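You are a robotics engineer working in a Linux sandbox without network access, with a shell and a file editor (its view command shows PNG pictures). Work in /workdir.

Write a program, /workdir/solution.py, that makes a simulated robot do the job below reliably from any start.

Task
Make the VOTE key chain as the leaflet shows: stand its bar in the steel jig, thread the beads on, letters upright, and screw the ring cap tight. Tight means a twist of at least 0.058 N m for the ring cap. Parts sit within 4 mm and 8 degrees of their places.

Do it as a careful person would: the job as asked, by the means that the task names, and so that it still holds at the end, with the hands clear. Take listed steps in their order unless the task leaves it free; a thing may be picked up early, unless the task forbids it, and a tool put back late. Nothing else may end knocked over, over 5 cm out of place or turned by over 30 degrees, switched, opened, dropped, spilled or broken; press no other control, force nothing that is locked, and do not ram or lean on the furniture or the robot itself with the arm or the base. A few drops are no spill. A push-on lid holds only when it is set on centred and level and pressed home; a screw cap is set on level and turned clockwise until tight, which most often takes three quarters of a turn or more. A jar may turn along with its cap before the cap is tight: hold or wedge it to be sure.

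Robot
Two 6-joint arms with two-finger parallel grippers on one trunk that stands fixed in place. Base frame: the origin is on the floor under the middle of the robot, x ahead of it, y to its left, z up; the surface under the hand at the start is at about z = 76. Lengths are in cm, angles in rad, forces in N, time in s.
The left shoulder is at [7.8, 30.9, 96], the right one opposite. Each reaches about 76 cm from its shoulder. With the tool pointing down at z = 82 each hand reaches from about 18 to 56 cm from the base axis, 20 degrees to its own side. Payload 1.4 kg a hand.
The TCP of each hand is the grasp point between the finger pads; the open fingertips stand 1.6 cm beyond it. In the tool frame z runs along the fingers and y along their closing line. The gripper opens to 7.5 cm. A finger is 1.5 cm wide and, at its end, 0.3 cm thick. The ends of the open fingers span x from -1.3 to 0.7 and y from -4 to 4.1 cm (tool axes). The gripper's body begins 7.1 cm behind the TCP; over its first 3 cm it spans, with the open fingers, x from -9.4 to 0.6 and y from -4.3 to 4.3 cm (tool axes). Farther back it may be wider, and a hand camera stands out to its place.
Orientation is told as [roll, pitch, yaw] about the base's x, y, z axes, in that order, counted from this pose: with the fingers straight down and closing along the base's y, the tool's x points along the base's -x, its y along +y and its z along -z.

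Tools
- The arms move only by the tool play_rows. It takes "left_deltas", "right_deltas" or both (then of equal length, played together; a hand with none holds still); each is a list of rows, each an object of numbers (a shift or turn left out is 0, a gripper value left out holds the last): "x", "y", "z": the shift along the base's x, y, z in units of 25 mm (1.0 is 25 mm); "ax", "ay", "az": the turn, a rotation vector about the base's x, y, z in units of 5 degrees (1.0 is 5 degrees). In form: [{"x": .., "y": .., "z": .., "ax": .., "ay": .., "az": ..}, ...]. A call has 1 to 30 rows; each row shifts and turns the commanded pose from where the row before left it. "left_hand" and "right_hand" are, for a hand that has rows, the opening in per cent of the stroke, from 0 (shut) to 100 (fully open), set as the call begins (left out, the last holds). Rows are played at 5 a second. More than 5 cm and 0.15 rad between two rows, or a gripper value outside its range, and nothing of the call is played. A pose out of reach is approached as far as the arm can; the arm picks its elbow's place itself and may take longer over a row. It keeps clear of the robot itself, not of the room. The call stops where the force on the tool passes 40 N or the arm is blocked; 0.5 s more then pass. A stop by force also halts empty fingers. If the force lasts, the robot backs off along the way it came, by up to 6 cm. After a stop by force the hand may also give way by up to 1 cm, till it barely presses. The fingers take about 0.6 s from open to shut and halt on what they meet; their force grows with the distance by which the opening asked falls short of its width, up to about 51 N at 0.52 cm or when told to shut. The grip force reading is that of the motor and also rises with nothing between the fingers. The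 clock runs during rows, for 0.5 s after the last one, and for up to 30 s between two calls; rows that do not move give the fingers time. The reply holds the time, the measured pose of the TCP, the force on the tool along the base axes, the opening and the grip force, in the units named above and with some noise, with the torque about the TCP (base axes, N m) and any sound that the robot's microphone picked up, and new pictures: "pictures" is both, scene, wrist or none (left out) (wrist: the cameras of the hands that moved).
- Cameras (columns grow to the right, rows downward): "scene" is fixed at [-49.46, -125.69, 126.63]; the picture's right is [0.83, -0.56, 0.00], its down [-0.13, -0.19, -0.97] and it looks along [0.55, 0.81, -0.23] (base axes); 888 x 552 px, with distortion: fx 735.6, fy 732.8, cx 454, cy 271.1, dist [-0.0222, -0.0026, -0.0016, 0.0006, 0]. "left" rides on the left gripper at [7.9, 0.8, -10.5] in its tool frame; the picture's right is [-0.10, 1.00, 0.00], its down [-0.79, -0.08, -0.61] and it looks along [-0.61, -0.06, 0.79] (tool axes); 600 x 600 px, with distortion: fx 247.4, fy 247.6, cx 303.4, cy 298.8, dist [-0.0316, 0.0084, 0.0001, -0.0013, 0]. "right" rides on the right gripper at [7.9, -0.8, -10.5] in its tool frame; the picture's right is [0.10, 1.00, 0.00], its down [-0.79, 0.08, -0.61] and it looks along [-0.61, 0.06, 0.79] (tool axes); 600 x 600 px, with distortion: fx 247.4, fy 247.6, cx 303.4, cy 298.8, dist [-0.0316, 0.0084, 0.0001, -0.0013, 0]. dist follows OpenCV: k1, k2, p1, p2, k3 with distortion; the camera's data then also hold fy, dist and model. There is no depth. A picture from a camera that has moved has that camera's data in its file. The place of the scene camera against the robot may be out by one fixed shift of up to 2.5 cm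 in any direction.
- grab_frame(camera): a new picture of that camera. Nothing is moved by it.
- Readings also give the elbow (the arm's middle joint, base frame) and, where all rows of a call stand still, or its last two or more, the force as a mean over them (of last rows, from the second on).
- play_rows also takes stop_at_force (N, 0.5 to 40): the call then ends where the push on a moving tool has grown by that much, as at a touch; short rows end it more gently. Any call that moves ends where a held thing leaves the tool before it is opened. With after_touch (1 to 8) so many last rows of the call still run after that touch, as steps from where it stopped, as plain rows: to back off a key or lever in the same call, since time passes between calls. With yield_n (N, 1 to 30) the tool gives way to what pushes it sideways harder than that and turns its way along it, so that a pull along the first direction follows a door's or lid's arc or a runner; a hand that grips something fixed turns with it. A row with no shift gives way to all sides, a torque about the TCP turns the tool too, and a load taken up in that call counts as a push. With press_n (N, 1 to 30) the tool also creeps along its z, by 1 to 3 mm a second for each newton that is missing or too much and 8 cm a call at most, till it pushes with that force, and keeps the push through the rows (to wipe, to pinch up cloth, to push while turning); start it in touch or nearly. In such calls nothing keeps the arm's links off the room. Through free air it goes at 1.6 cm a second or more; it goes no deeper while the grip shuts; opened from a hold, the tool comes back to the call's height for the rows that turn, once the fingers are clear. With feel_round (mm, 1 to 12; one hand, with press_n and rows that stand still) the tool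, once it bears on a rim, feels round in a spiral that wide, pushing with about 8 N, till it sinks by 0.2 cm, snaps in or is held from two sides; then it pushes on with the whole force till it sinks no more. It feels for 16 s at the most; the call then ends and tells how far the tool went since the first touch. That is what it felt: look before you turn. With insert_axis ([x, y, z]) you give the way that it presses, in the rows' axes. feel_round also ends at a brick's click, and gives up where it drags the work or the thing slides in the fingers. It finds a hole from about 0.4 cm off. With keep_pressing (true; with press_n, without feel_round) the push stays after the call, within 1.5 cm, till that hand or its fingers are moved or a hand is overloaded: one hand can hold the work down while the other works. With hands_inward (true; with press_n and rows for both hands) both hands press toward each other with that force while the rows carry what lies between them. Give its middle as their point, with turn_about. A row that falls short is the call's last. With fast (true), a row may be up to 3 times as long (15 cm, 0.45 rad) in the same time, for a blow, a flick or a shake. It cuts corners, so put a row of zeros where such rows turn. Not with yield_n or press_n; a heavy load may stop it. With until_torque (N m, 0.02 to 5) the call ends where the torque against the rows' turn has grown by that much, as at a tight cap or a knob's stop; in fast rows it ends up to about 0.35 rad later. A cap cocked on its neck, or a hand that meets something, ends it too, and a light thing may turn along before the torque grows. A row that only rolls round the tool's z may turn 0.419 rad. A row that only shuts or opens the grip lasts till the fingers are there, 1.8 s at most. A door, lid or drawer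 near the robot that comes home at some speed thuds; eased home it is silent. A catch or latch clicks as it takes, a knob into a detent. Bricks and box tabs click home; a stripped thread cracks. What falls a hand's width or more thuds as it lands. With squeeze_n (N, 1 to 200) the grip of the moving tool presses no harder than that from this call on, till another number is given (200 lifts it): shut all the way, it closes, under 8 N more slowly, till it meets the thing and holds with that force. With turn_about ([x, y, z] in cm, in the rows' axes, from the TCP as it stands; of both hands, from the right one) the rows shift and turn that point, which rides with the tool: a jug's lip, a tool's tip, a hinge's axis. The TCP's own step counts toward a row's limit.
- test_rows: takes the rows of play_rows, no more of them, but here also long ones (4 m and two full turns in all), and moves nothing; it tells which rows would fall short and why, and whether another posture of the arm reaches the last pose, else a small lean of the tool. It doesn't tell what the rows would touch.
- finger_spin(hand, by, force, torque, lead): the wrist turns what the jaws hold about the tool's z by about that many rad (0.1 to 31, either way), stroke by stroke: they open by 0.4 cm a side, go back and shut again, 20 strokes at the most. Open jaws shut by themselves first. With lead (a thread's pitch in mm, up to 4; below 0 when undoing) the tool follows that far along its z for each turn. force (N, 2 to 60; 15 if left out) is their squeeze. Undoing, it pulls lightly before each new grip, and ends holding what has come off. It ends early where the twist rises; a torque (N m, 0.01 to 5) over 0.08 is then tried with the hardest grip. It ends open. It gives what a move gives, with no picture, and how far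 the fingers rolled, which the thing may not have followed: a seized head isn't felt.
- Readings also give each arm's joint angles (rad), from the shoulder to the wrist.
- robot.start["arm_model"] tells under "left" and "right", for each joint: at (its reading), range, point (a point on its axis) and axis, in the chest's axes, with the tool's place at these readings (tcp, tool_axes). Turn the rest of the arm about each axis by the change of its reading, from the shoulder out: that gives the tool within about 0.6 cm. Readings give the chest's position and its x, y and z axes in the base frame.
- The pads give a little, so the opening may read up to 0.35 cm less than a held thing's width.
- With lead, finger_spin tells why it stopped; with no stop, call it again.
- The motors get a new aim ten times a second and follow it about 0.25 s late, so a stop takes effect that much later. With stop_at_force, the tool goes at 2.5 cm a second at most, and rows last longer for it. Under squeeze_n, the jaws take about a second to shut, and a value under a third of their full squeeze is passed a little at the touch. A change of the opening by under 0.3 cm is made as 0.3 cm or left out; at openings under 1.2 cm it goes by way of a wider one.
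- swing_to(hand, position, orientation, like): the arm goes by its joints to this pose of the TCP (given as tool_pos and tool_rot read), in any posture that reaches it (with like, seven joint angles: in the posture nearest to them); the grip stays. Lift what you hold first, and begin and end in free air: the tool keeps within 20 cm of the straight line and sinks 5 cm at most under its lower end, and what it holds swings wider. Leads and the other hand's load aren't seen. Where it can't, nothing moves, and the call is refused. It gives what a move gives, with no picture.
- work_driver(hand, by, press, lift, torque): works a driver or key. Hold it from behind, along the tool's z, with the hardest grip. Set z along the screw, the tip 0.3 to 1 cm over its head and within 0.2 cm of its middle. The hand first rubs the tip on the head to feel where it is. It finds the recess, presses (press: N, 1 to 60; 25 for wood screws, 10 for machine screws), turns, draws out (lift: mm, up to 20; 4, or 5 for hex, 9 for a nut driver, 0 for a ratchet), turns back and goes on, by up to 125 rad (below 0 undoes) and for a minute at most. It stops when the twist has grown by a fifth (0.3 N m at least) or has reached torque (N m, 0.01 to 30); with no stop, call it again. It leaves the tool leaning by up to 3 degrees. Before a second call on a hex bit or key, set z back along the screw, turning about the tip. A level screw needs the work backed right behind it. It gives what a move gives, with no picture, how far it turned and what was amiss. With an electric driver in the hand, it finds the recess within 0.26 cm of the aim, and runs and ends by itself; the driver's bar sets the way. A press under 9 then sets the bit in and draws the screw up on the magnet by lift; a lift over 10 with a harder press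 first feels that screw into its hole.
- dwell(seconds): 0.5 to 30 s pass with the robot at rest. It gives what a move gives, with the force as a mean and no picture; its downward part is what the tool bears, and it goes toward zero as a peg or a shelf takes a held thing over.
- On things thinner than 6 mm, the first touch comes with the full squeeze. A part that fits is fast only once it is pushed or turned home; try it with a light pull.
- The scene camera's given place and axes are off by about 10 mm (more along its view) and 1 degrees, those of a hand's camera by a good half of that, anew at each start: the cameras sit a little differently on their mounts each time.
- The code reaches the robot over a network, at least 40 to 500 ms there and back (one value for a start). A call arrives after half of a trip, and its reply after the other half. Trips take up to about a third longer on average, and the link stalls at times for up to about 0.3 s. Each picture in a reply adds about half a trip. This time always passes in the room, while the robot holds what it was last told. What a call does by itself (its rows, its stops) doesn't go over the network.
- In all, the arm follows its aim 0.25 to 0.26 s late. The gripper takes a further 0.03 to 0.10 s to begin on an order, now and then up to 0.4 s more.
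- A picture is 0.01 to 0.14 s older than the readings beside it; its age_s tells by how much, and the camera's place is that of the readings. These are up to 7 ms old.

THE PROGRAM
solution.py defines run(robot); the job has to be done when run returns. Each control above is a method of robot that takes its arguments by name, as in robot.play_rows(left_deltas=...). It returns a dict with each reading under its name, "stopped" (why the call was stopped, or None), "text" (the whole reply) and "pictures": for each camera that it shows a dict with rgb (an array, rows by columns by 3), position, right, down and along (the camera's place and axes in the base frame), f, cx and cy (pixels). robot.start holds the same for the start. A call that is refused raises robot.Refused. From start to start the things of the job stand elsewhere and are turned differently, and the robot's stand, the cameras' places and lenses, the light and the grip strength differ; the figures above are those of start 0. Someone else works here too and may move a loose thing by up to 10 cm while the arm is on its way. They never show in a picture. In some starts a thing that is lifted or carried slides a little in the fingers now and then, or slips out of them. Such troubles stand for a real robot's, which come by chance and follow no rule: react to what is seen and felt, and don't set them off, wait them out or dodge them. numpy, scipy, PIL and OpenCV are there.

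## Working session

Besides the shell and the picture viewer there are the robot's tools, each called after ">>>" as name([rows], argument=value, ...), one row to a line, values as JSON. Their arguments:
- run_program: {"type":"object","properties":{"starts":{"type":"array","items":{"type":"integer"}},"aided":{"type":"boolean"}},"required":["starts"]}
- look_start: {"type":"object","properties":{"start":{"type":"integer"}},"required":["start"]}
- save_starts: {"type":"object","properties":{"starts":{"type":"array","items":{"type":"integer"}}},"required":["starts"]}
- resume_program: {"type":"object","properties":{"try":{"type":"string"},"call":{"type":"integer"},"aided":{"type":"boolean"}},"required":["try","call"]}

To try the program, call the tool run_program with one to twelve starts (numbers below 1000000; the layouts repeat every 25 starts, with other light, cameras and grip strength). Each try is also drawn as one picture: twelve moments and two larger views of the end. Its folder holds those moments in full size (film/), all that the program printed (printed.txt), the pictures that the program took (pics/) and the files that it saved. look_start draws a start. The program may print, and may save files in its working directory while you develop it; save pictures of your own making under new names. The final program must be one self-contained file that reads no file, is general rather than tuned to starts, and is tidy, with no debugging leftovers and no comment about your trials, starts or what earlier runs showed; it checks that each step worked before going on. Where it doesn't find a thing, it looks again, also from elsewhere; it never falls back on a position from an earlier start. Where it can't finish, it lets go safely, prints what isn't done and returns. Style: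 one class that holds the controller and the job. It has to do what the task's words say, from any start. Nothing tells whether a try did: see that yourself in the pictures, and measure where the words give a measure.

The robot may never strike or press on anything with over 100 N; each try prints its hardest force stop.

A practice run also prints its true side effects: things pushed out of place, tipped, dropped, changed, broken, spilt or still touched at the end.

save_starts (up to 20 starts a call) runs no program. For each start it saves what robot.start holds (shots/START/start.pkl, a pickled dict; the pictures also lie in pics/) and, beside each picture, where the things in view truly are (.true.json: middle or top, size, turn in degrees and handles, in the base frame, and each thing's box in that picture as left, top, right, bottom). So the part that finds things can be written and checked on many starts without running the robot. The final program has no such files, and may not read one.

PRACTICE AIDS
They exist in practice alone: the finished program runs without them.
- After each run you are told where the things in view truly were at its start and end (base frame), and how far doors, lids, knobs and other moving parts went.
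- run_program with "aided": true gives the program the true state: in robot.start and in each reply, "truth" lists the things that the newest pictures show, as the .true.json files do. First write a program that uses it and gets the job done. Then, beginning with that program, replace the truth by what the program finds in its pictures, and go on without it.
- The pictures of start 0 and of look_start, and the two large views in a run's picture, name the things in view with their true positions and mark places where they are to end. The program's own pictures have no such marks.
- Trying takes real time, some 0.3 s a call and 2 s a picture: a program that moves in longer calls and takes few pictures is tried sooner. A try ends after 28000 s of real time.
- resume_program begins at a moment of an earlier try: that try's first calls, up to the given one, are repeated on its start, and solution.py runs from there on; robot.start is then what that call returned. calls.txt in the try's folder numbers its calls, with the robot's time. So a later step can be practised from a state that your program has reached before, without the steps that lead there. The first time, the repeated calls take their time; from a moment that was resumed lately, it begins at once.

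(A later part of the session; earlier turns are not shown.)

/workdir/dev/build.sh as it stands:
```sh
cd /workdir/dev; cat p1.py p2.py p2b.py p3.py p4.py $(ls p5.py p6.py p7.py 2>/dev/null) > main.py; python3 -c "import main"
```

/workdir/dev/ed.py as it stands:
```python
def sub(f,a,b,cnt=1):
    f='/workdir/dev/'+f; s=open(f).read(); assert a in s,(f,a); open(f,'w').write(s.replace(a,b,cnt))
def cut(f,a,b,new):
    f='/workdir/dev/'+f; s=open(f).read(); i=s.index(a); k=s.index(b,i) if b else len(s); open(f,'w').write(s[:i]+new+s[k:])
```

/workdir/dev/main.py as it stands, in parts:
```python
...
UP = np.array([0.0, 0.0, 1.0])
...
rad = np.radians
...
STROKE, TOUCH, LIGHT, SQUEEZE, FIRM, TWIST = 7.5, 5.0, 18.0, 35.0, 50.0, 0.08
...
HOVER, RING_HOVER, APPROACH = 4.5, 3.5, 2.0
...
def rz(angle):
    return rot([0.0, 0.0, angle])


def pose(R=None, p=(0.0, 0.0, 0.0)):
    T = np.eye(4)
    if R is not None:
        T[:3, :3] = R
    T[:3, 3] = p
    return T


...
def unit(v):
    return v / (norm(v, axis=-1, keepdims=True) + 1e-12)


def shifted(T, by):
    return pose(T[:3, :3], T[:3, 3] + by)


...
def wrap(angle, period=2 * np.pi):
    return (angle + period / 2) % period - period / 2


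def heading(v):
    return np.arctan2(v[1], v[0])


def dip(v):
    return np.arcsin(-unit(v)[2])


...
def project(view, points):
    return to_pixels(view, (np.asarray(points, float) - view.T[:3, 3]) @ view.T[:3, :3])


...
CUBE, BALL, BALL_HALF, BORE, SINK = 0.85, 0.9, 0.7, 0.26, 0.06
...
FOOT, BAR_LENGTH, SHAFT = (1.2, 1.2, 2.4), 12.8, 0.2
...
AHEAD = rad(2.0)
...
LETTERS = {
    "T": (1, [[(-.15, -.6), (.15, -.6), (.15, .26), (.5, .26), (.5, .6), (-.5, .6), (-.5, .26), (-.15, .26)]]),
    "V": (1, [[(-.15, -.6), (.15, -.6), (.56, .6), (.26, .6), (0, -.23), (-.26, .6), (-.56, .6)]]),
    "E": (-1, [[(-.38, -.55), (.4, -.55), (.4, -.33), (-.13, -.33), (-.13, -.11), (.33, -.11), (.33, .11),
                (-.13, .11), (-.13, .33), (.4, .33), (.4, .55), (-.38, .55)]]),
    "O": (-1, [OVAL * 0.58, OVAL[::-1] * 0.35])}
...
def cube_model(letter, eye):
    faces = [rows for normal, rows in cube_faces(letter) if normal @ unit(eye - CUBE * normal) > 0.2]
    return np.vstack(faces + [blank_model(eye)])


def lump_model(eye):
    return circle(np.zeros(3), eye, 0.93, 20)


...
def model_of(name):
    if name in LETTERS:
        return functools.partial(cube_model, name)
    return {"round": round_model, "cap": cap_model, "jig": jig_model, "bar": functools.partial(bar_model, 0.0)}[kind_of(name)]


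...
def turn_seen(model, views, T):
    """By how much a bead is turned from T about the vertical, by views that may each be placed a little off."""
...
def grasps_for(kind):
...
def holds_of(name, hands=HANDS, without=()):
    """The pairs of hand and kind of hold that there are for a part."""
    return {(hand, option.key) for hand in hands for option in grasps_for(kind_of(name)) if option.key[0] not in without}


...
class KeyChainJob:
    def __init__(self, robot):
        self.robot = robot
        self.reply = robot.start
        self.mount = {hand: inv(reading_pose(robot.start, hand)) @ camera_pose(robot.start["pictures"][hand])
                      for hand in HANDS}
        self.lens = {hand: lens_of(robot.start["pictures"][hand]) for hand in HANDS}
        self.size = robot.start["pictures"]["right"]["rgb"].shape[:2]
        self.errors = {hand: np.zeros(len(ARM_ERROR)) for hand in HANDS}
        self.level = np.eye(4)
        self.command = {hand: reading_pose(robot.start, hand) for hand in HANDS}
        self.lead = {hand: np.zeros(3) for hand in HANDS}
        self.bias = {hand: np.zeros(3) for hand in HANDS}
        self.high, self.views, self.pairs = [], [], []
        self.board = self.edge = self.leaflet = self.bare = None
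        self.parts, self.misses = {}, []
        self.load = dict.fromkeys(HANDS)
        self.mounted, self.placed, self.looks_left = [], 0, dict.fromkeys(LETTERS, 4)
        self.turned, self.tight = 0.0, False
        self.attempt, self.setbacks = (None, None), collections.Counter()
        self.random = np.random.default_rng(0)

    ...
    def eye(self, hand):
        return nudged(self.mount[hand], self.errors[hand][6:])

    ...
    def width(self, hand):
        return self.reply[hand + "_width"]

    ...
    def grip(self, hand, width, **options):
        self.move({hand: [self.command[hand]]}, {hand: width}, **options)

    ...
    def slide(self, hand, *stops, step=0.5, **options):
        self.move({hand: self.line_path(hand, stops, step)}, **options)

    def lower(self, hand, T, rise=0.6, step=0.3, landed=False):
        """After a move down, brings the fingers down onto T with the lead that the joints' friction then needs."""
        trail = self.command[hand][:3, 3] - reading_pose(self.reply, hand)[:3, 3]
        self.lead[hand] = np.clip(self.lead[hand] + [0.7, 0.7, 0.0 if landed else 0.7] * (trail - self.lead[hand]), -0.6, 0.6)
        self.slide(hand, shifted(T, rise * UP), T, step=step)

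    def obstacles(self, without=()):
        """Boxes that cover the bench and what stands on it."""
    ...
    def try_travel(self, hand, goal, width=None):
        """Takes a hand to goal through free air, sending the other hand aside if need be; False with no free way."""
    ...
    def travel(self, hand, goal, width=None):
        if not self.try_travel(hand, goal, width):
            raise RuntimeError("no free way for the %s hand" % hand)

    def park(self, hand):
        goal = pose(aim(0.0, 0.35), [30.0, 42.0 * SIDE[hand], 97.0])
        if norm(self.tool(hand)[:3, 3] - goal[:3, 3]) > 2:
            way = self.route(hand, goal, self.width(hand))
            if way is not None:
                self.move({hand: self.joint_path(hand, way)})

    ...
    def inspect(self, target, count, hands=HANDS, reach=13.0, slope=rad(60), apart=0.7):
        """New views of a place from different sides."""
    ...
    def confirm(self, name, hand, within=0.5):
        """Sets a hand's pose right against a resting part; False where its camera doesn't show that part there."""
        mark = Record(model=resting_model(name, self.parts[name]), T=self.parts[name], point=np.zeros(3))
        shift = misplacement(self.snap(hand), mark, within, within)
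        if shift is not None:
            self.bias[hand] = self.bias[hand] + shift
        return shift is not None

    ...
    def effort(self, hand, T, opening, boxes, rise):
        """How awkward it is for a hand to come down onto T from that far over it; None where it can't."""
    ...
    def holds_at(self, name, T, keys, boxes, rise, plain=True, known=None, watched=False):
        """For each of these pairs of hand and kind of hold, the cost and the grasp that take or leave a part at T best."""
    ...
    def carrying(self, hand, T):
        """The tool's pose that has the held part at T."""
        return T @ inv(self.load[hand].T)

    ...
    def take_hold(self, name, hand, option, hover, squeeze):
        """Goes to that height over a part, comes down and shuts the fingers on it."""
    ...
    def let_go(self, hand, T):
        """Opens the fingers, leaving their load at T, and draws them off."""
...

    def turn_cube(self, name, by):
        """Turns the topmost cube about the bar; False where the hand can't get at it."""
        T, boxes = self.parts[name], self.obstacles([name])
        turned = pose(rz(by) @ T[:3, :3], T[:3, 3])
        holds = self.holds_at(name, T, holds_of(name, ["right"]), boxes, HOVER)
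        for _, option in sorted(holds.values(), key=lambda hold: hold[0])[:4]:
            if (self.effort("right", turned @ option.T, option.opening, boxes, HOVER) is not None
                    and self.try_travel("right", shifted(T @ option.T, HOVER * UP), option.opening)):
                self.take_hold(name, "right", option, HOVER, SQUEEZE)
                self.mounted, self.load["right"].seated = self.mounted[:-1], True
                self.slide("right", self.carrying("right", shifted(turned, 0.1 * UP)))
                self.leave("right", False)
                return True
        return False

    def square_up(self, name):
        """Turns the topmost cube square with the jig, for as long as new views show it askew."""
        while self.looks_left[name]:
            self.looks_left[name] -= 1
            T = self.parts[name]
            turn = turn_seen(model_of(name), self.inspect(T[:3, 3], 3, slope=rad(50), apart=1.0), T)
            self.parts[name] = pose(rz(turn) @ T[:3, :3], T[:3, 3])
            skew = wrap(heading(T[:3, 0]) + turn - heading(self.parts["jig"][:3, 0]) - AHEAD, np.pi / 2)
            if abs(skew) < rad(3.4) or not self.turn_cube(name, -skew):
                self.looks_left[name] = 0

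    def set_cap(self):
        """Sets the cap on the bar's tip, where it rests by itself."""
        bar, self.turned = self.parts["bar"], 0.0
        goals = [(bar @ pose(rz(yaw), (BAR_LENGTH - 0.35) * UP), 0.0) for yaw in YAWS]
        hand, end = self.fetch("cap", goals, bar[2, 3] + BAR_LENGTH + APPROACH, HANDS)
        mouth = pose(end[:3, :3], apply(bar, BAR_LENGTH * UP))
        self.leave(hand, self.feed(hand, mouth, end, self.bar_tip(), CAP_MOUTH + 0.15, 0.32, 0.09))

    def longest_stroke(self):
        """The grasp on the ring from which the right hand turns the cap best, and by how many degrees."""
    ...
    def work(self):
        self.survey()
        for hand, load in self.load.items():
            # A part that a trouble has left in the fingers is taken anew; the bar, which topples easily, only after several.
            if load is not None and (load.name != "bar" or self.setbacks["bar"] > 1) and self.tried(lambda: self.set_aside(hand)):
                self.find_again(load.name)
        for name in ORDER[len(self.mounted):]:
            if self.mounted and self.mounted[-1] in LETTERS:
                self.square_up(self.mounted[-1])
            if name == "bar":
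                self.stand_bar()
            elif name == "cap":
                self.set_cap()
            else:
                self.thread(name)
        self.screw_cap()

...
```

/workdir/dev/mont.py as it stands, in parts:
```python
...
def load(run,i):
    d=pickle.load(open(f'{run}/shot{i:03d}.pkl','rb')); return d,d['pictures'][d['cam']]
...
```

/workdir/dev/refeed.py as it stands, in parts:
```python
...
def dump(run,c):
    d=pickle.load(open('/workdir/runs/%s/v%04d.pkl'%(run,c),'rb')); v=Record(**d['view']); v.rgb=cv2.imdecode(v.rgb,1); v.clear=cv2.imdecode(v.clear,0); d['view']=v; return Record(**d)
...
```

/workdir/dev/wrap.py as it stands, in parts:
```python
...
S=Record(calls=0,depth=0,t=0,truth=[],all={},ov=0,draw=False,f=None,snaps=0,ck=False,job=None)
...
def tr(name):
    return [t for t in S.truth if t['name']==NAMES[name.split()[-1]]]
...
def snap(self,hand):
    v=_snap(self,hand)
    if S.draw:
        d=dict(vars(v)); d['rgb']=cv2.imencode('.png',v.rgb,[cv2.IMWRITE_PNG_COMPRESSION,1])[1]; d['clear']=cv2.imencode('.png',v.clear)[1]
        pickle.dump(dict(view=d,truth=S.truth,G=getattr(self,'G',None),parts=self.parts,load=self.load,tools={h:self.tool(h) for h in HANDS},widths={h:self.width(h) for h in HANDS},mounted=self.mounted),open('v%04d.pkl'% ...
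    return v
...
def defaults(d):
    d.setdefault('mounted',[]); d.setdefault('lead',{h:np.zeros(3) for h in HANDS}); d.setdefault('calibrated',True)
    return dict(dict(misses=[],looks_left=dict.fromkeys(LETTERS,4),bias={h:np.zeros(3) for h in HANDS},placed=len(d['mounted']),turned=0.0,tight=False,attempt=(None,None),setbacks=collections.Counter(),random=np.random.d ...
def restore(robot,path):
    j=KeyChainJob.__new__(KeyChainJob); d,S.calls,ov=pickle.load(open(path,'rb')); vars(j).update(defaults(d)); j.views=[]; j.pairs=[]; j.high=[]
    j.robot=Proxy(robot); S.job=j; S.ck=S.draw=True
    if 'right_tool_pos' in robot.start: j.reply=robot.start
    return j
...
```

```bash
cd /workdir; grep -a 'TRUTH' runs/035_start46/log.txt | tail -3 | sed 's/err\[[^]]*\]//g; s/\[[^]]*\]//g' | cut -c1-330
cat > solution.py <<'E'
import sys; sys.path.insert(0,'/workdir/dev')
from wrap import *
def yaws(j):
    j.snap('right'); return {n:[(t['yaw'],t['tilt']) for t in tr(n)] for n in ('E','T','O','V','jig','bar')}
@guarded
def run(robot):
    j=restore(robot,'/workdir/runs/040_start121/ck_thread7_522.pkl')
    j.park('left')
    def comb(name,by,squeeze,pitch):
        jig=j.parts['jig']; T=j.parts[name]
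        skew=wrap(heading(T[:3,0])-heading(jig[:3,0])-AHEAD,np.pi/2)
        S_=pose(rz(-skew+rad(by))@T[:3,:3],T[:3,3]); boxes=j.obstacles([name])
        opts=[]
        for o in grasps_for('cube'):
            tool=S_@o.T
            if o.key[0]=='letters' and o.cost==0 and abs(np.degrees(np.arctan2(-tool[2,0],-tool[2,2]))-pitch)<4:
                e=j.effort('right',tool,o.opening,boxes,HOVER)
                if e is not None: opts.append((e,tool,o))
        if not opts: print('no grasp',name,pitch); return
        e,tool,o=min(opts,key=lambda x:x[0])
        j.travel('right',shifted(tool,HOVER*UP),3.4)
        j.slide('right',shifted(tool,1.6*UP)); ok=j.confirm(name,'right'); j.lower('right',tool,1.0); j.confirm(name,'right',0.25); j.lower('right',tool,0.6)
        a=yaws(j); j.grip('right',0.0,squeeze_n=TOUCH); w1=j.width('right'); b=yaws(j); j.grip('right',0.0,squeeze_n=squeeze); w2=j.width('right'); c=yaws(j)
        j.grip('right',3.0); j.slide('right',shifted(tool,HOVER*UP)); d=yaws(j)
        print(name,by,squeeze,pitch,ok,'w',w1,w2)
        for x in (a,b,c,d): print('   ',' '.join('%s%s'%(k,v[0] if v else '') for k,v in x.items()))
    comb('V',0,SQUEEZE,45)
    comb('V',12,SQUEEZE,45)
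    comb('V',0,18.0,60)
    comb('O',-12,SQUEEZE,45)
    comb('T',0,SQUEEZE,45)
    comb('E',10,SQUEEZE,45)
    comb('T',0,SQUEEZE,30)
E
```

```text
 638 1334.5 c337.8     TRUTH jig y-90.0 t0  dyaw-1 tilt0 | bar y-90.0 t0  dyaw-1 tilt0 | first round y-148.0 t0  dyaw13 tilt0 | E y-88.0 t0  dyaw-1 tilt0 | T y2.0 t0  dyaw0 tilt0 | O y2.0 t0  dyaw-0 tilt180 | V y-179.0 t0  dyaw-1 tilt0 | last round y121.0 t0  dyaw2 tilt0
 930 1994.9 c537.6     TRUTH jig y-90.0 t0  dyaw-1 tilt0 | bar y-90.0 t0  dyaw-1 tilt0 | first round y-148.0 t0  dyaw14 tilt0 | E y-87.0 t0  dyaw-2 tilt0 | T y7.0 t0  dyaw-4 tilt0 | O y4.0 t0  dyaw-2 tilt180 | V y-177.0 t0  dyaw-3 tilt0 | last round y123.0 t0  dyaw0 tilt0 | cap y152.0 t0  dyaw-0 tilt0
1135 2355.4 c549.8     TRUTH jig y-90.0 t0  dyaw-1 tilt0 | bar y-91.0 t0  dyaw0 tilt0 | first round y-148.0 t0  dyaw14 tilt0 | E y-87.0 t0  dyaw-2 tilt0 | T y7.0 t0  dyaw-4 tilt0 | O y4.0 t0  dyaw-2 tilt180 | V y-177.0 t0  dyaw-3 tilt0 | last round y122.0 t0  dyaw1 tilt0 | cap y118.0 t0  dyaw-2 tilt0
```

>>> resume_program(try="040_start121", call=522, aided=true)

```text
start 121: the program ran to its end; ended at 1167 s after 99 calls; force stops 0; side effects: none; picture: runs/041_start121/film.png
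truly, at the start (base frame, cm): beading jig middle [52.5, -25.0, 77.1], turned -90.0 degrees; key chain bar middle [53.6, -13.8, 83.2], turned -90.0 degrees; round bead middle [54.5, -8.9, 77.5], turned 150.0 degrees; gold e bead middle [44.6, -5.2, 76.8], turned -69.0 degrees; red t bead middle [49.0, 9.2, 77.3], turned 128.0 degrees; silver o bead middle [55.7, 3.0, 77.6], turned -30.0 degrees; blue v bead middle [55.3, 10.8, 76.8], turned -108.0 degrees; round bead middle [50.4, -6.5, 77.5], turned 95.0 degrees; ring cap middle [51.5, 4.5, 77.3], turned -94.0 degrees; bead board middle [51.0, -4.0, 77.0], turned -90.0 degrees; stir stick middle [53.4, 48.2, 76.1], turned -94.0 degrees; stir stick middle [56.6, 49.0, 76.1], turned -89.0 degrees; key chain leaflet middle [65.3, -12.8, 90.5], turned -90.0 degrees; stir stick middle [59.8, 48.2, 76.1], turned -92.0 degrees; stir stick middle [63.0, 49.0, 76.1], turned -87.0 degrees
truly, at the end (base frame, cm): beading jig middle [52.5, -25.0, 77.1], turned -90.0 degrees; key chain bar middle [52.5, -25.0, 83.2], turned -90.0 degrees; round bead middle [52.5, -25.0, 79.9], turned -133.0 degrees; gold e bead middle [52.6, -25.0, 81.4], turned 11.0 degrees; red t bead middle [52.6, -25.1, 83.1], turned 2.0 degrees; silver o bead middle [52.6, -25.0, 84.8], turned -89.0 degrees; blue v bead middle [52.6, -25.0, 86.5], turned 178.0 degrees; round bead middle [52.6, -25.0, 88.1], turned 120.0 degrees; ring cap middle [51.6, 4.1, 77.3], turned -95.0 degrees; key chain leaflet middle [65.3, -12.8, 90.5], turned -90.0 degrees; bead board middle [51.1, -4.3, 77.0], turned -90.0 degrees; stir stick middle [53.4, 48.2, 76.1], turned -94.0 degrees; stir stick middle [56.6, 49.0, 76.1], turned -89.0 degrees; stir stick middle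 [59.8, 48.2, 76.1], turned -92.0 degrees; block mould middle [83.0, -43.5, 77.3], turned -86.0 degrees; coaster mould middle [75.0, -53.5, 76.8], turned -90.0 degrees
truly, parts that move: kitchen scale tare button slides from 0 (shut) to 2 (open) mm: -0 at the start, -0 to -0 on the way, -0 at the end
V 0 35.0 45 True w 1.71 1.67
    E(2.0, 0) T(2.0, 0) O(-87.0, 0) V(-169.0, 0) jig(-90.0, 0) bar(-90.0, 0)
    E(2.0, 0) T(2.0, 0) O(-88.0, 0) V(-179.0, 1) jig(-90.0, 0) bar(-90.0, 0)
    E(2.0, 0) T(2.0, 0) O(-88.0, 0) V(-179.0, 1) jig(-90.0, 0) bar(-90.0, 0)
    E(2.0, 0) T(2.0, 0) O(-88.0, 0) V(-178.0, 0) jig(-90.0, 0) bar(-90.0, 0)
V 12 35.0 45 True w 1.71 1.67
    E(2.0, 0) T(2.0, 0) O(-88.0, 0) V(-178.0, 0) jig(-90.0, 0) bar(-90.0, 0)
    E(3.0, 1) T(3.0, 1) O(-72.0, 1) V(-167.0, 1) jig(-90.0, 0) bar(-90.0, 1)
    E(3.0, 1) T(3.0, 1) O(-72.0, 1) V(-167.0, 1) jig(-90.0, 0) bar(-90.0, 1)
    E(3.0, 0) T(3.0, 0) O(-72.0, 0) V(-167.0, 0) jig(-90.0, 0) bar(-90.0, 0)
V 0 18.0 60 True w 1.71 1.71
    E(3.0, 0) T(3.0, 0) O(-72.0, 0) V(-167.0, 0) jig(-90.0, 0) bar(-90.0, 0)
    E(3.0, 1) T(3.0, 1) O(-76.0, 1) V(-178.0, 0) jig(-90.0, 0) bar(-90.0, 1)
    E(3.0, 1) T(3.0, 1) O(-76.0, 1) V(-178.0, 0) jig(-90.0, 0) bar(-90.0, 1)
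    E(3.0, 0) T(3.0, 0) O(-76.0, 0) V(-178.0, 0) jig(-90.0, 0) bar(-90.0, 0)
O -12 35.0 45 True w 2.2 2.14
    E(3.0, 0) T(3.0, 0) O(-76.0, 0) V(-178.0, 0) jig(-90.0, 0) bar(-90.0, 0)
    E(3.0, 0) T(3.0, 0) O(-76.0, 0) V(-178.0, 0) jig(-90.0, 0) bar(-90.0, 0)
    E(3.0, 0) T(3.0, 0) O(-76.0, 0) V(-178.0, 0) jig(-90.0, 0) bar(-90.0, 0)
    E(3.0, 0) T(3.0, 0) O(-76.0, 0) V(-178.0, 0) jig(-90.0, 0) bar(-90.0, 0)
T 0 35.0 45 True w 1.71 1.67
    E(3.0, 0) T(3.0, 0) O(-76.0, 0) V(-178.0, 0) jig(-90.0, 0) bar(-90.0, 0)
    E(3.0, 0) T(2.0, 0) O(-87.0, 0) V(178.0, 0) jig(-90.0, 0) bar(-90.0, 0)
    E(3.0, 0) T(2.0, 0) O(-87.0, 0) V(178.0, 0) jig(-90.0, 0) bar(-90.0, 0)
    E(3.0, 0) T(2.0, 0) O(-87.0, 0) V(178.0, 0) jig(-90.0, 0) bar(-90.0, 0)
E 10 35.0 45 True w 1.71 1.67
    E(3.0, 0) T(2.0, 0) O(-87.0, 0) V(178.0, 0) jig(-90.0, 0) bar(-90.0, 0)
    E(12.0, 0) T(11.0, 0) O(-80.0, 0) V(-175.0, 0) jig(-90.0, 0) bar(-90.0, 0)
    E(12.0, 0) T(11.0, 1) O(-80.0, 1) V(-175.0, 1) jig(-90.0, 0) bar(-90.0, 0)
    E(12.0, 0) T(11.0, 0) O(-80.0, 0) V(-175.0, 0) jig(-90.0, 0) bar(-90.0, 0)
T 0 35.0 30 True w 1.71 1.67
    E(12.0, 0) T(11.0, 0) O(-80.0, 0) V(-175.0, 0) jig(-90.0, 0) bar(-90.0, 0)
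    E(11.0, 0) T(2.0, 0) O(-89.0, 0) V(178.0, 0) jig(-90.0, 0) bar(-90.0, 0)
    E(11.0, 0) T(2.0, 0) O(-89.0, 0) V(178.0, 0) jig(-90.0, 0) bar(-90.0, 0)
    E(11.0, 0) T(2.0, 0) O(-89.0, 0) V(178.0, 0) jig(-90.0, 0) bar(-90.0, 0)
calls 621 t 1167 cpu 6
```

```bash
cd /workdir
cat > solution.py <<'E'
import sys; sys.path.insert(0,'/workdir/dev')
from wrap import *
@guarded
def run(robot):
    j=restore(robot,'/workdir/runs/040_start121/ck_thread7_522.pkl')
    j.park('left'); S.draw=False; out=[]
    def comb(name,by,pitch):
        jig=j.parts['jig']; T=j.parts[name]
        skew=wrap(heading(T[:3,0])-heading(jig[:3,0])-AHEAD,np.pi/2)
        S_=pose(rz(-skew+rad(by))@T[:3,:3],T[:3,3]); boxes=j.obstacles([name])
        opts=[]
        for o in grasps_for('cube'):
            tool=S_@o.T
            if o.key[0]=='letters' and o.cost==0 and abs(np.degrees(np.arctan2(-tool[2,0],-tool[2,2]))-pitch)<4:
                e=j.effort('right',tool,o.opening,boxes,HOVER)
                if e is not None: opts.append((e,tool,o))
        e,tool,o=min(opts,key=lambda x:x[0])
        j.travel('right',shifted(tool,HOVER*UP),3.4)
        j.slide('right',shifted(tool,1.6*UP)); ok=j.confirm(name,'right'); j.lower('right',tool,1.0)
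        j.grip('right',0.0,squeeze_n=TOUCH); j.grip('right',3.0); j.slide('right',shifted(tool,HOVER*UP))
    def look():
        c=(j.parts['T'][:3,3]+j.parts['O'][:3,3])/2
        for slope in (25,45):
            views=j.inspect(c,3,slope=rad(slope),apart=1.0)
            truth={n:tr(n)[0]['yaw'] for n in ('E','T','O','V','jig') if tr(n)}
            out.append((slope,views,dict(j.parts),truth))
        j.park('left')
    look()
    comb('E',-7,45); comb('O',3,60); look()
    comb('E',1,45); comb('T',8,60); comb('V',-5,45); look()
    comb('E',6,45); comb('T',0,60); comb('O',-6,60); look()
    pickle.dump(out,open('mid.pkl','wb'))
E
```

```text
(no output)
```

>>> resume_program(try="040_start121", call=522, aided=true)

```text
start 121: the program ran to its end; ended at 1235 s after 75 calls; force stops 0; side effects: none; picture: runs/042_start121/film.png
truly, at the start (base frame, cm): beading jig middle [52.5, -25.0, 77.1], turned -90.0 degrees; key chain bar middle [53.6, -13.8, 83.2], turned -90.0 degrees; round bead middle [54.5, -8.9, 77.5], turned 150.0 degrees; gold e bead middle [44.6, -5.2, 76.8], turned -69.0 degrees; red t bead middle [49.0, 9.2, 77.3], turned 128.0 degrees; silver o bead middle [55.7, 3.0, 77.6], turned -30.0 degrees; blue v bead middle [55.3, 10.8, 76.8], turned -108.0 degrees; round bead middle [50.4, -6.5, 77.5], turned 95.0 degrees; ring cap middle [51.5, 4.5, 77.3], turned -94.0 degrees; bead board middle [51.0, -4.0, 77.0], turned -90.0 degrees; stir stick middle [53.4, 48.2, 76.1], turned -94.0 degrees; stir stick middle [56.6, 49.0, 76.1], turned -89.0 degrees; key chain leaflet middle [65.3, -12.8, 90.5], turned -90.0 degrees; stir stick middle [59.8, 48.2, 76.1], turned -92.0 degrees; stir stick middle [63.0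, 49.0, 76.1], turned -87.0 degrees
truly, at the end (base frame, cm): beading jig middle [52.5, -25.0, 77.1], turned -90.0 degrees; key chain bar middle [52.5, -25.0, 83.2], turned -90.0 degrees; round bead middle [52.5, -25.0, 79.9], turned -141.0 degrees; gold e bead middle [52.5, -25.0, 81.4], turned 0.0 degrees; red t bead middle [52.5, -25.1, 83.1], turned 4.0 degrees; silver o bead middle [52.5, -25.0, 84.8], turned -93.0 degrees; blue v bead middle [52.4, -25.0, 86.5], turned 177.0 degrees; round bead middle [52.5, -25.0, 88.1], turned 127.0 degrees; ring cap middle [51.6, 4.1, 77.3], turned -95.0 degrees; key chain leaflet middle [65.3, -12.8, 90.5], turned -90.0 degrees; bead board middle [51.1, -4.3, 77.0], turned -90.0 degrees; stir stick middle [53.4, 48.2, 76.1], turned -94.0 degrees; stir stick middle [56.6, 49.0, 76.1], turned -89.0 degrees; stir stick middle [59.8, 48.2, 76.1], turned -92.0 degrees; stir stick middle [63.0, 49.0, 76.1], turned -87.0 degrees; block mould middle [83.0, -43.5, 77.3], turned -86.0 degrees
truly, parts that move: charm mould right edge turns from 0 (shut) to 80 (open) degrees: -0 at the start, -0 to -0 on the way, -0 at the end; kitchen scale tare button slides from 0 (shut) to 2 (open) mm: -0 at the start, -0 to -0 on the way, -0 at the end
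tion.py", line 31, in run
    comb('E',6,45); comb('T',0,60); comb('O',-6,60); look()
    ~~~~^^^^^^^^^^
  File "solution.py", line 18, in comb
    j.travel('right',shifted(tool,HOVER*UP),3.4)
    ~~~~~~~~^^^^^^^^^^^^^^^^^^^^^^^^^^^^^^^^^^^^
  File "/workdir/dev/main.py", line 1338, in travel
    raise RuntimeError("no free way for the %s hand" % hand)
RuntimeError: no free way for the right hand

calls 597 t 1235 cpu 82
```

```bash
cd /workdir; cat > tmp/mid.py <<'E'
import sys,pickle; sys.path.insert(0,'/workdir/dev')
from main import *
out=pickle.load(open(sys.argv[1],'rb')); ims=[]
for slope,views,parts,truth in out:
    row=[]
    for n in 'ETOV':
        T=parts[n]; turn=turn_seen(model_of(n),views,T)
        seen=np.degrees(wrap(heading(T[:3,0])+turn-heading(parts['jig'][:3,0]),np.pi/2)); true=(truth[n]-truth['jig']+45)%90-45
        row.append('%s true %3d err %4.1f'%(n,true,seen-true))
    print(slope,[(v.hand[0],int(np.degrees(dip(parts['O'][:3,3]-v.T[:3,3])))) for v in views],' | '.join(row))
    c=(parts['T'][:3,3]+parts['O'][:3,3])/2
    for v in views:
        d=unit(c-v.T[:3,3]); r=unit(np.cross(d,UP)); dn=np.cross(d,r); g=np.linspace(-5,5,300); h=np.linspace(-2.5,2.5,150)
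        ims.append(cv2.remap(v.rgb,project(v,c+h[None,:,None]*r+g[:,None,None]*dn).astype(np.float32),None,cv2.INTER_CUBIC))
cv2.imwrite('/workdir/tmp/a.jpg',np.vstack([np.hstack(ims[i:i+6]) for i in range(0,12,6)])[:,:,::-1])
E
./py tmp/mid.py runs/042_start121/mid.pkl
```

```text
Traceback (most recent call last):
  File "/workdir/tmp/mid.py", line 3, in <module>
    out=pickle.load(open(sys.argv[1],'rb')); ims=[]
                    ~~~~^^^^^^^^^^^^^^^^^^
FileNotFoundError: [Errno 2] No such file or directory: 'runs/042_start121/mid.pkl'
```

```bash
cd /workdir
python3 - <<'E'
s=open('solution.py').read()
s=s.replace("T=j.parts[name]\n        skew","T=j.parts[name]; HOVER=max(4.5,j.parts['bar'][2,3]+BAR_LENGTH+2-T[2,3])\n        skew")
s=s.replace("        j.park('left')\n    look()","        j.park('left'); pickle.dump(out,open('mid.pkl','wb'))\n    look()")
open('solution.py','w').write(s)
E
```

```text
(no output)
```

>>> resume_program(try="040_start121", call=522, aided=true)

```text
start 121: the program ran to its end; ended at 1291 s after 109 calls; force stops 0; side effects: none; picture: runs/043_start121/film.png
truly, at the start (base frame, cm): beading jig middle [52.5, -25.0, 77.1], turned -90.0 degrees; key chain bar middle [53.6, -13.8, 83.2], turned -90.0 degrees; round bead middle [54.5, -8.9, 77.5], turned 150.0 degrees; gold e bead middle [44.6, -5.2, 76.8], turned -69.0 degrees; red t bead middle [49.0, 9.2, 77.3], turned 128.0 degrees; silver o bead middle [55.7, 3.0, 77.6], turned -30.0 degrees; blue v bead middle [55.3, 10.8, 76.8], turned -108.0 degrees; round bead middle [50.4, -6.5, 77.5], turned 95.0 degrees; ring cap middle [51.5, 4.5, 77.3], turned -94.0 degrees; bead board middle [51.0, -4.0, 77.0], turned -90.0 degrees; stir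 stick middle [53.4, 48.2, 76.1], turned -94.0 degrees; stir stick middle [56.6, 49.0, 76.1], turned -89.0 degrees; key chain leaflet middle [65.3, -12.8, 90.5], turned -90.0 degrees; stir stick middle [59.8, 48.2, 76.1], turned -92.0 degrees; stir stick middle [63.0, 49.0, 76.1], turned -87.0 degrees
truly, at the end (base frame, cm): beading jig middle [52.5, -25.0, 77.1], turned -90.0 degrees; key chain bar middle [52.5, -25.0, 83.2], turned -90.0 degrees; round bead middle [52.5, -25.0, 79.9], turned -139.0 degrees; gold e bead middle [52.5, -25.0, 81.4], turned 6.0 degrees; red t bead middle [52.5, -25.0, 83.1], turned 0.0 degrees; silver o bead middle [52.5, -25.0, 84.8], turned -94.0 degrees; blue v bead middle [52.4, -25.0, 86.5], turned 176.0 degrees; round bead middle [52.5, -24.9, 88.1], turned 128.0 degrees; ring cap middle [51.6, 4.1, 77.3], turned -95.0 degrees; key chain leaflet middle [65.3, -12.8, 90.5], turned -90.0 degrees; bead board middle [51.1, -4.3, 77.0], turned -90.0 degrees; stir stick middle [53.4, 48.2, 76.1], turned -94.0 degrees; stir stick middle [56.6, 49.0, 76.1], turned -89.0 degrees; stir stick middle [59.8, 48.2, 76.1], turned -92.0 degrees; stir stick middle [63.0, 49.0, 76.1], turned -87.0 degrees; block mould middle [83.0, -43.5, 77.3], turned -86.0 degrees
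truly, parts that move: charm mould right edge turns from 0 (shut) to 80 (open) degrees: -0 at the start, -0 to -0 on the way, -0 at the end; kitchen scale tare button slides from 0 (shut) to 2 (open) mm: -0 at the start, -0 to -0 on the way, -0 at the end
calls 631 t 1291 cpu 13
```

```bash
cd /workdir; ./py tmp/mid.py runs/043_start121/mid.pkl
```

```text
25 [('r', 24), ('r', 25), ('r', 36)] E true   2 err  0.9 | T true   2 err  0.5 | O true   3 err -1.0 | V true  11 err -0.2
45 [('r', 36), ('r', 38), ('r', 36)] E true   2 err -2.1 | T true   2 err  1.5 | O true   3 err -1.0 | V true  11 err -0.2
25 [('r', 25), ('r', 24), ('r', 25)] E true  -3 err  2.9 | T true   1 err  0.5 | O true   5 err -1.0 | V true   5 err  0.8
45 [('r', 37), ('r', 37), ('r', 24)] E true  -3 err  0.9 | T true   1 err  2.5 | O true   5 err  2.0 | V true   5 err  1.8
25 [('r', 24), ('r', 24), ('r', 25)] E true  10 err  0.9 | T true   6 err -4.5 | O true   5 err -2.0 | V true  -3 err -0.2
45 [('r', 36), ('r', 40), ('r', 36)] E true  10 err -0.1 | T true   6 err -1.5 | O true   5 err -3.0 | V true  -3 err -1.2
25 [('r', 26), ('r', 25), ('r', 24)] E true   6 err  0.9 | T true   0 err  1.5 | O true  -4 err  1.0 | V true  -4 err  0.8
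45 [('r', 36), ('r', 37), ('r', 38)] E true   6 err  1.9 | T true   0 err  5.5 | O true  -4 err -1.0 | V true  -4 err -0.2
```

View /workdir/tmp/a.jpg

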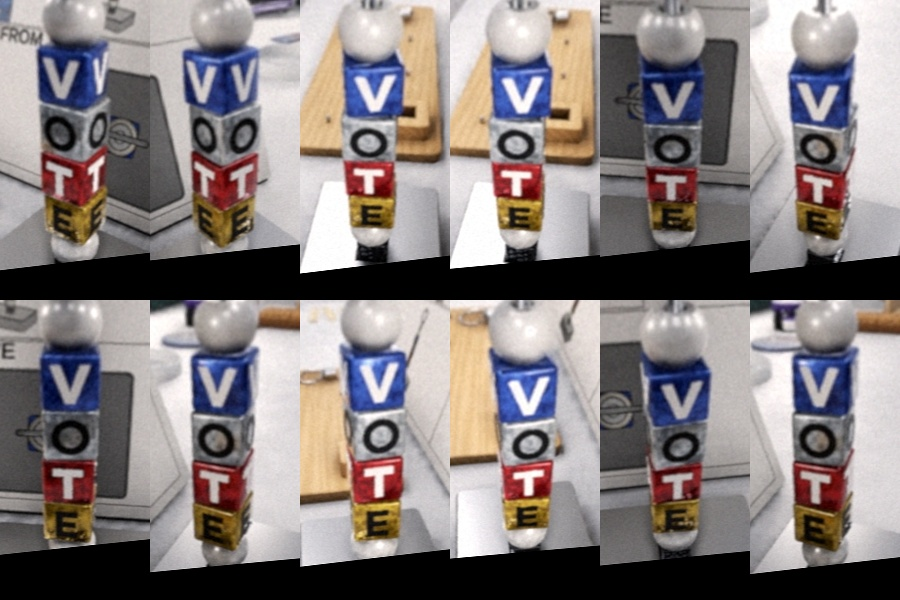

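```bash
cd /workdir; cat > tmp/mid2.py <<'E'
import sys,pickle; sys.path.insert(0,'/workdir/dev')
from main import *
out=pickle.load(open(sys.argv[1],'rb'))
def m_full(n): return model_of(n)
def m_near(n):
    def model(eye):
        rows=cube_model(n,eye)
        return rows[(rows[:,2]<CUBE-0.15)|((rows[:,:2]@unit(eye[:2])>0)&(np.abs(rows[:,:2]).max(1)>0.6))]
    return model
def m_sides(n):
    def model(eye):
        rows=cube_model(n,eye)
        return rows[np.abs(rows[:,2])<CUBE-0.1]
    return model
def m_facing(n):
    def model(eye):
        rows=cube_model(n,eye); facing=(rows[:,:2]*np.sign(eye[:2])*(np.abs(eye[:2])>CUBE)).max(1)>CUBE-0.1
        return rows[facing]
    return model
for mk in (m_full,m_near,m_sides,m_facing):
    E=[]
    for slope,views,parts,truth in out:
        row=[]
        for n in 'ETOV':
            T=parts[n]; turn=turn_seen(mk(n),views,T)
            seen=np.degrees(wrap(heading(T[:3,0])+turn-heading(parts['jig'][:3,0]),np.pi/2)); true=(truth[n]-truth['jig']+45)%90-45
            row.append(seen-true)
        E.append(row)
    E=np.array(E); print(mk.__name__,'rms25 %.2f rms45 %.2f max %.1f'%(np.sqrt((E[::2]**2).mean()),np.sqrt((E[1::2]**2).mean()),np.abs(E).max())); print(np.round(E.T,1))
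E
time ./py tmp/mid2.py runs/043_start121/mid.pkl
```

```text
m_full rms25 1.63 rms45 2.08 max 5.5
[[ 0.9 -2.1  2.9  0.9  0.9 -0.1  0.9  1.9]
 [ 0.5  1.5  0.5  2.5 -4.5 -1.5  1.5  5.5]
 [-1.  -1.  -1.   2.  -2.  -3.   1.  -1. ]
 [-0.2 -0.2  0.8  1.8 -0.2 -1.2  0.8 -0.2]]
m_near rms25 1.15 rms45 2.93 max 6.8
[[-0.1 -2.1 -1.1 -3.1 -0.1 -0.1  0.9  1.9]
 [ 1.5  1.5  1.5  2.5  0.5  3.5  2.5  5.5]
 [-1.  -2.  -1.   2.  -0.  -3.   1.  -1. ]
 [-2.2 -1.2  0.8  1.8 -0.2  6.8 -0.2 -0.2]]
m_sides rms25 0.97 rms45 3.10 max 7.8
[[-0.1 -2.1  1.9 -0.1 -0.1 -1.1 -0.1 -0.1]
 [ 1.5  1.5  1.5  2.5  0.5 -1.5  1.5  3.5]
 [-1.   1.   1.   2.  -0.  -2.  -0.  -1. ]
 [-1.2 -2.2  0.8  1.8 -0.2  6.8  0.8  7.8]]
m_facing rms25 1.16 rms45 3.44 max 7.8
[[-0.1 -2.1  0.9 -0.1  0.9 -0.1  0.9  3.9]
 [-0.5  1.5  1.5 -4.5  1.5  3.5  2.5  3.5]
 [-1.   1.   1.   2.  -0.  -2.   1.  -1. ]
 [-2.2 -2.2  0.8 -0.2 -0.2  6.8 -0.2  7.8]]
real	0m19.120s
user	0m18.229s
sys	0m1.086s
```

```bash
cd /workdir; cat > tmp/mid3.py <<'E'
exec(open('/workdir/tmp/mid2.py').read().split('for mk in')[0])
rows=[]
for slope,views,parts,truth in out:
  for v in views:
    s=parts['O'][:3,3]-v.T[:3,3]; az=abs(np.degrees(wrap(heading(s)-heading(parts['jig'][:3,0]),np.pi/2))); r=[az,np.degrees(dip(s)),norm(s)]
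    for mk in (m_full,m_sides):
        for n in 'ETOV':
            T=parts[n]; turn=turn_seen(mk(n),[v],T)
            r.append(np.degrees(wrap(heading(T[:3,0])+turn-heading(parts['jig'][:3,0]),np.pi/2))-((truth[n]-truth['jig']+45)%90-45))
    rows.append(r)
np.set_printoptions(suppress=True,precision=0,linewidth=200); print(np.array(sorted(rows)))
E
time ./py tmp/mid3.py runs/043_start121/mid.pkl
```

```text
[[ 5. 37. 13. -3.  1. -1. -0. -1. -1. -1. -3.]
 [ 6. 26. 13.  5.  6. -4. -0.  4. -4. -0. -2.]
 [ 6. 39. 13. -2.  0. -3. -2.  3. -1. -0. -4.]
 [ 7. 36. 12. -8. -6. -3.  5. -0. -2. -0.  6.]
 [ 7. 38. 12. -4.  5.  3. -0. -0.  3. -1. -1.]
 [ 7. 37. 12. -1.  3.  1. -0. -1.  1.  2. -0.]
 [ 8. 37. 12. -0. -1.  2. -4. -2. -4. -5. -4.]
 [ 8. 25. 13. -0. -6. -4. -0. -0. -1. -4. -0.]
 [ 8. 38. 13.  3. -4. -2.  2.  2. -5. -2.  2.]
 [ 9. 26. 13. -8.  2.  1. -1. -2.  2.  2. -1.]
 [11. 25. 13. -4. -5. -6. -8. -3.  0.  1. -0.]
 [20. 38. 13.  4.  5. -1. -1.  6.  3.  6.  8.]
 [20. 36. 12. -3.  1. -1.  1. -3.  1. -1.  1.]
 [20. 24. 13. -0.  5.  3.  6.  5.  3.  6.  5.]
 [21. 36. 12. -0. -1.  5.  6. -1.  3.  5.  6.]
 [21. 36. 12.  1.  7. -1. -1. -0.  2. -1. 11.]
 [22. 25. 13. -1.  5. -1. 13.  1.  6. -0. 13.]
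 [22. 25. 13.  1.  7. -0.  9. -0.  3. -0.  9.]
 [22. 40. 13.  3. -2. -2. -1. -2. -3.  1.  7.]
 [22. 25. 13.  1.  7. -2.  6. -0.  6.  1.  6.]
 [24. 25. 12.  1. -4. -1. -4.  3.  1. -0. -4.]
 [25. 25. 13.  1. -1.  1. -4.  1.  1. -4. -4.]
 [35. 25. 13.  1. -3. -2. -1.  1. -3. -1. -2.]
 [39. 26. 13. -0.  0.  1. -0. -0.  0. -0.  1.]]
real	0m10.475s
user	0m9.887s
sys	0m0.697s
```

```bash
cd /workdir/dev; cp main.py old/main_040.py; cat ed.py; cat > e24.py <<'E'
from ed import *
sub('p2.py','''def lump_model(eye):''','''def sides_model(letter, eye):
    """A cube without its top and bottom, which its neighbours on the bar hide."""
    rows = cube_model(letter, eye)
    return rows[np.abs(rows[:, 2]) < CUBE - 0.1]


def lump_model(eye):''')
sub('p4.py','self.mounted, self.placed, self.looks_left = [], 0, dict.fromkeys(LETTERS, 4)','self.mounted, self.placed, self.turns_left = [], 0, dict.fromkeys(LETTERS, 4)')
cut('p7.py','    def turn_cube(self','    def set_cap(self','''    def turn_cube(self, name, by):
        """Turns a cube about the bar, where the hand can get at it; shutting the fingers does the first ten degrees."""
        T, boxes = self.parts[name], self.obstacles([name])
        taken, turned = (pose(rz(turn) @ T[:3, :3], T[:3, 3]) for turn in (np.clip(by, -rad(10), rad(10)), by))
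        hover = self.parts["bar"][2, 3] + BAR_LENGTH + APPROACH - T[2, 3]
        holds = self.holds_at(name, taken, holds_of(name, ["right"]), boxes, hover)
        for _, option in sorted(holds.values(), key=lambda hold: hold[0])[:4]:
            if (self.effort("right", turned @ option.T, option.opening, boxes, hover) is not None
                    and self.try_travel("right", shifted(taken @ option.T, hover * UP), option.opening)):
                self.parts[name] = taken
                self.take_hold(name, "right", option, hover, LIGHT)
                self.load["right"].seated = True
                self.slide("right", self.carrying("right", shifted(turned, 0.1 * UP)))
                return self.let_go("right", turned)
        self.turns_left[name] = 0

    def square_up(self, names):
        """Turns these cubes square with the jig, from the top down, for as long as new views show one askew."""
        model, count, slope = (cube_model, 3, rad(50)) if names == self.mounted[-1:] else (sides_model, 4, rad(25))
        while names := [name for name in names if name in LETTERS and self.turns_left[name]]:
            middle, askew = np.mean([self.parts[name][:3, 3] for name in names], axis=0), []
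            views = self.inspect(middle, count, slope=slope, apart=1.0)
            for name in names:
                T = self.parts[name]
                R = rz(turn_seen(functools.partial(model, name), views, T)) @ T[:3, :3]
                self.parts[name] = pose(R, T[:3, 3])
                skew = wrap(heading(R[:, 0]) - heading(self.parts["jig"][:3, 0]) - AHEAD, np.pi / 2)
                askew += [(name, skew)] * (abs(skew) > rad(3.5))
            if not askew:
                return
            name, skew = askew[-1]
            self.turns_left[name] -= 1
            self.turn_cube(name, -skew)

''')
sub('p7.py','''            if self.mounted and self.mounted[-1] in LETTERS:
                self.square_up(self.mounted[-1])
''','''            self.square_up(self.mounted if name == "cap" else self.mounted[-1:])
''')
sub('p7.py','askew += [(name, skew)] * (abs(skew) > rad(3.5))','''if abs(skew) > rad(3.5):
                    askew.append((name, skew))''')
sub('wrap.py','looks_left=dict','turns_left=dict')
E
PYTHONPATH=/workdir/dev python3 e24.py && bash build.sh && grep -n 'looks_left\|square_up\|turn_seen' *.py | grep -v '^e[0-9]\|^main'
cd ..; cat > solution.py <<'E'
import sys; sys.path.insert(0,'/workdir/dev')
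from wrap import *
@guarded
def run(robot):
    j=restore(robot,'/workdir/runs/040_start121/ck_thread7_522.pkl')
    def show(tag):
        j.snap('right'); print(tag,{n:(tr(n)[0]['yaw']+45)%90-45 for n in ('E','T','O','V','jig') if tr(n)},'left',j.turns_left,S.calls)
    j.square_up(j.mounted); show('first')
    for name,by in (('E',-9),('T',18),('O',-14)):
        j.turns_left=dict.fromkeys(LETTERS,4)
        keep=dict(j.parts); j.turn_cube(name,rad(by)); j.parts=keep; show('upset %s %d'%(name,by))
        j.square_up(j.mounted); show('mended')
E
```

```text
def sub(f,a,b,cnt=1):
    f='/workdir/dev/'+f; s=open(f).read(); assert a in s,(f,a); open(f,'w').write(s.replace(a,b,cnt))
def cut(f,a,b,new):
    f='/workdir/dev/'+f; s=open(f).read(); i=s.index(a); k=s.index(b,i) if b else len(s); open(f,'w').write(s[:i]+new+s[k:])
fake.py:36:M.turn_seen=lambda m,v,T:(OUT.append('fewviews') if len(v)<3 else None) or 0.0
p2.py:340:def turn_seen(model, views, T):
p7.py:179:    def square_up(self, names):
p7.py:187:                R = rz(turn_seen(functools.partial(model, name), views, T)) @ T[:3, :3]
p7.py:264:            self.square_up(self.mounted if name == "cap" else self.mounted[-1:])
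synth.py:30:    if '-c' in sys.argv: mount_all(j); j.placed=7; j.looks_left=dict.fromkeys(LETTERS,0)
wrap.py:101:        if n in('thread','stand_bar','set_cap','screw_cap','square_up') and S.truth: log('   TRUTH',' | '.join(belief(self,m,self.parts[m]) for m in ['jig']+self.mounted))
yaws.py:6:        if 'square_up' in l and 'take_hold' not in l: continue
```

>>> resume_program(try="040_start121", call=522, aided=true)

```text
start 121: the program ran to its end; ended at 1922 s after 510 calls; force stops 0; side effects: none; picture: runs/044_start121/film.png
truly, at the start (base frame, cm): beading jig middle [52.5, -25.0, 77.1], turned -90.0 degrees; key chain bar middle [53.6, -13.8, 83.2], turned -90.0 degrees; round bead middle [54.5, -8.9, 77.5], turned 150.0 degrees; gold e bead middle [44.6, -5.2, 76.8], turned -69.0 degrees; red t bead middle [49.0, 9.2, 77.3], turned 128.0 degrees; silver o bead middle [55.7, 3.0, 77.6], turned -30.0 degrees; blue v bead middle [55.3, 10.8, 76.8], turned -108.0 degrees; round bead middle [50.4, -6.5, 77.5], turned 95.0 degrees; ring cap middle [51.5, 4.5, 77.3], turned -94.0 degrees; bead board middle [51.0, -4.0, 77.0], turned -90.0 degrees; stir stick middle [53.4, 48.2, 76.1], turned -94.0 degrees; stir stick middle [56.6, 49.0, 76.1], turned -89.0 degrees; key chain leaflet middle [65.3, -12.8, 90.5], turned -90.0 degrees; stir stick middle [59.8, 48.2, 76.1], turned -92.0 degrees; stir stick middle [63.0, 49.0, 76.1], turned -87.0 degrees
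truly, at the end (base frame, cm): beading jig middle [52.5, -25.0, 77.1], turned -90.0 degrees; key chain bar middle [52.5, -25.0, 83.2], turned -90.0 degrees; round bead middle [52.5, -25.1, 79.9], turned -124.0 degrees; gold e bead middle [52.6, -25.0, 81.4], turned 0.0 degrees; red t bead middle [52.5, -25.0, 83.1], turned 2.0 degrees; silver o bead middle [52.6, -25.0, 84.8], turned -88.0 degrees; blue v bead middle [52.5, -25.0, 86.5], turned -177.0 degrees; round bead middle [52.5, -25.0, 88.1], turned 129.0 degrees; ring cap middle [51.6, 4.1, 77.3], turned -95.0 degrees; key chain leaflet middle [65.3, -12.8, 90.5], turned -90.0 degrees; bead board middle [51.1, -4.3, 77.0], turned -90.0 degrees; stir stick middle [53.4, 48.2, 76.1], turned -94.0 degrees; stir stick middle [56.6, 49.0, 76.1], turned -89.0 degrees; block mould middle [83.0, -43.5, 77.3], turned -86.0 degrees; stir stick middle [59.8, 48.2, 76.1], turned -92.0 degrees; coaster mould middle [75.0, -53.5, 76.8], turned -90.0 degrees
truly, parts that move: charm mould right edge turns from 0 (shut) to 80 (open) degrees: -0 at the start, -0 to -0 on the way, -0 at the end; kitchen scale tare button slides from 0 (shut) to 2 (open) mm: -0 at the start, -0 to -0 on the way, -0 at the end; charm mould left edge turns from 0 (shut) to 80 (open) degrees: 0 at the start, 0 to 0 on the way, 0 at the end; letter mould right edge turns from 0 (shut) to 80 (open) degrees: 0 at the start, 0 to 0 on the way, 0 at the end
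first {'E': 2.0, 'T': 2.0, 'O': 2.0, 'V': 2.0, 'jig': 0.0} left {'T': 4, 'V': 2, 'E': 4, 'O': 3} 606
upset E -9 {'E': -7.0, 'T': -7.0, 'O': -7.0, 'V': -8.0, 'jig': 0.0} left {'T': 4, 'V': 4, 'E': 4, 'O': 4} 619
mended {'E': 2.0, 'T': 0.0, 'O': 2.0, 'V': 2.0, 'jig': 0.0} left {'T': 3, 'V': 0, 'E': 3, 'O': 2} 810
upset T 18 {'E': 18.0, 'T': 22.0, 'O': 21.0, 'V': 22.0, 'jig': 0.0} left {'T': 4, 'V': 4, 'E': 4, 'O': 4} 823
mended {'E': 2.0, 'T': 2.0, 'O': 3.0, 'V': 2.0, 'jig': 0.0} left {'T': 3, 'V': 1, 'E': 4, 'O': 4} 922
upset O -14 {'E': -1.0, 'T': -3.0, 'O': -11.0, 'V': -11.0, 'jig': 0.0} left {'T': 4, 'V': 4, 'E': 4, 'O': 4} 935
mended {'E': 0.0, 'T': 2.0, 'O': 2.0, 'V': 3.0, 'jig': 0.0} left {'T': 3, 'V': 1, 'E': 4, 'O': 4} 1032
calls 1032 t 1921 cpu 95
```

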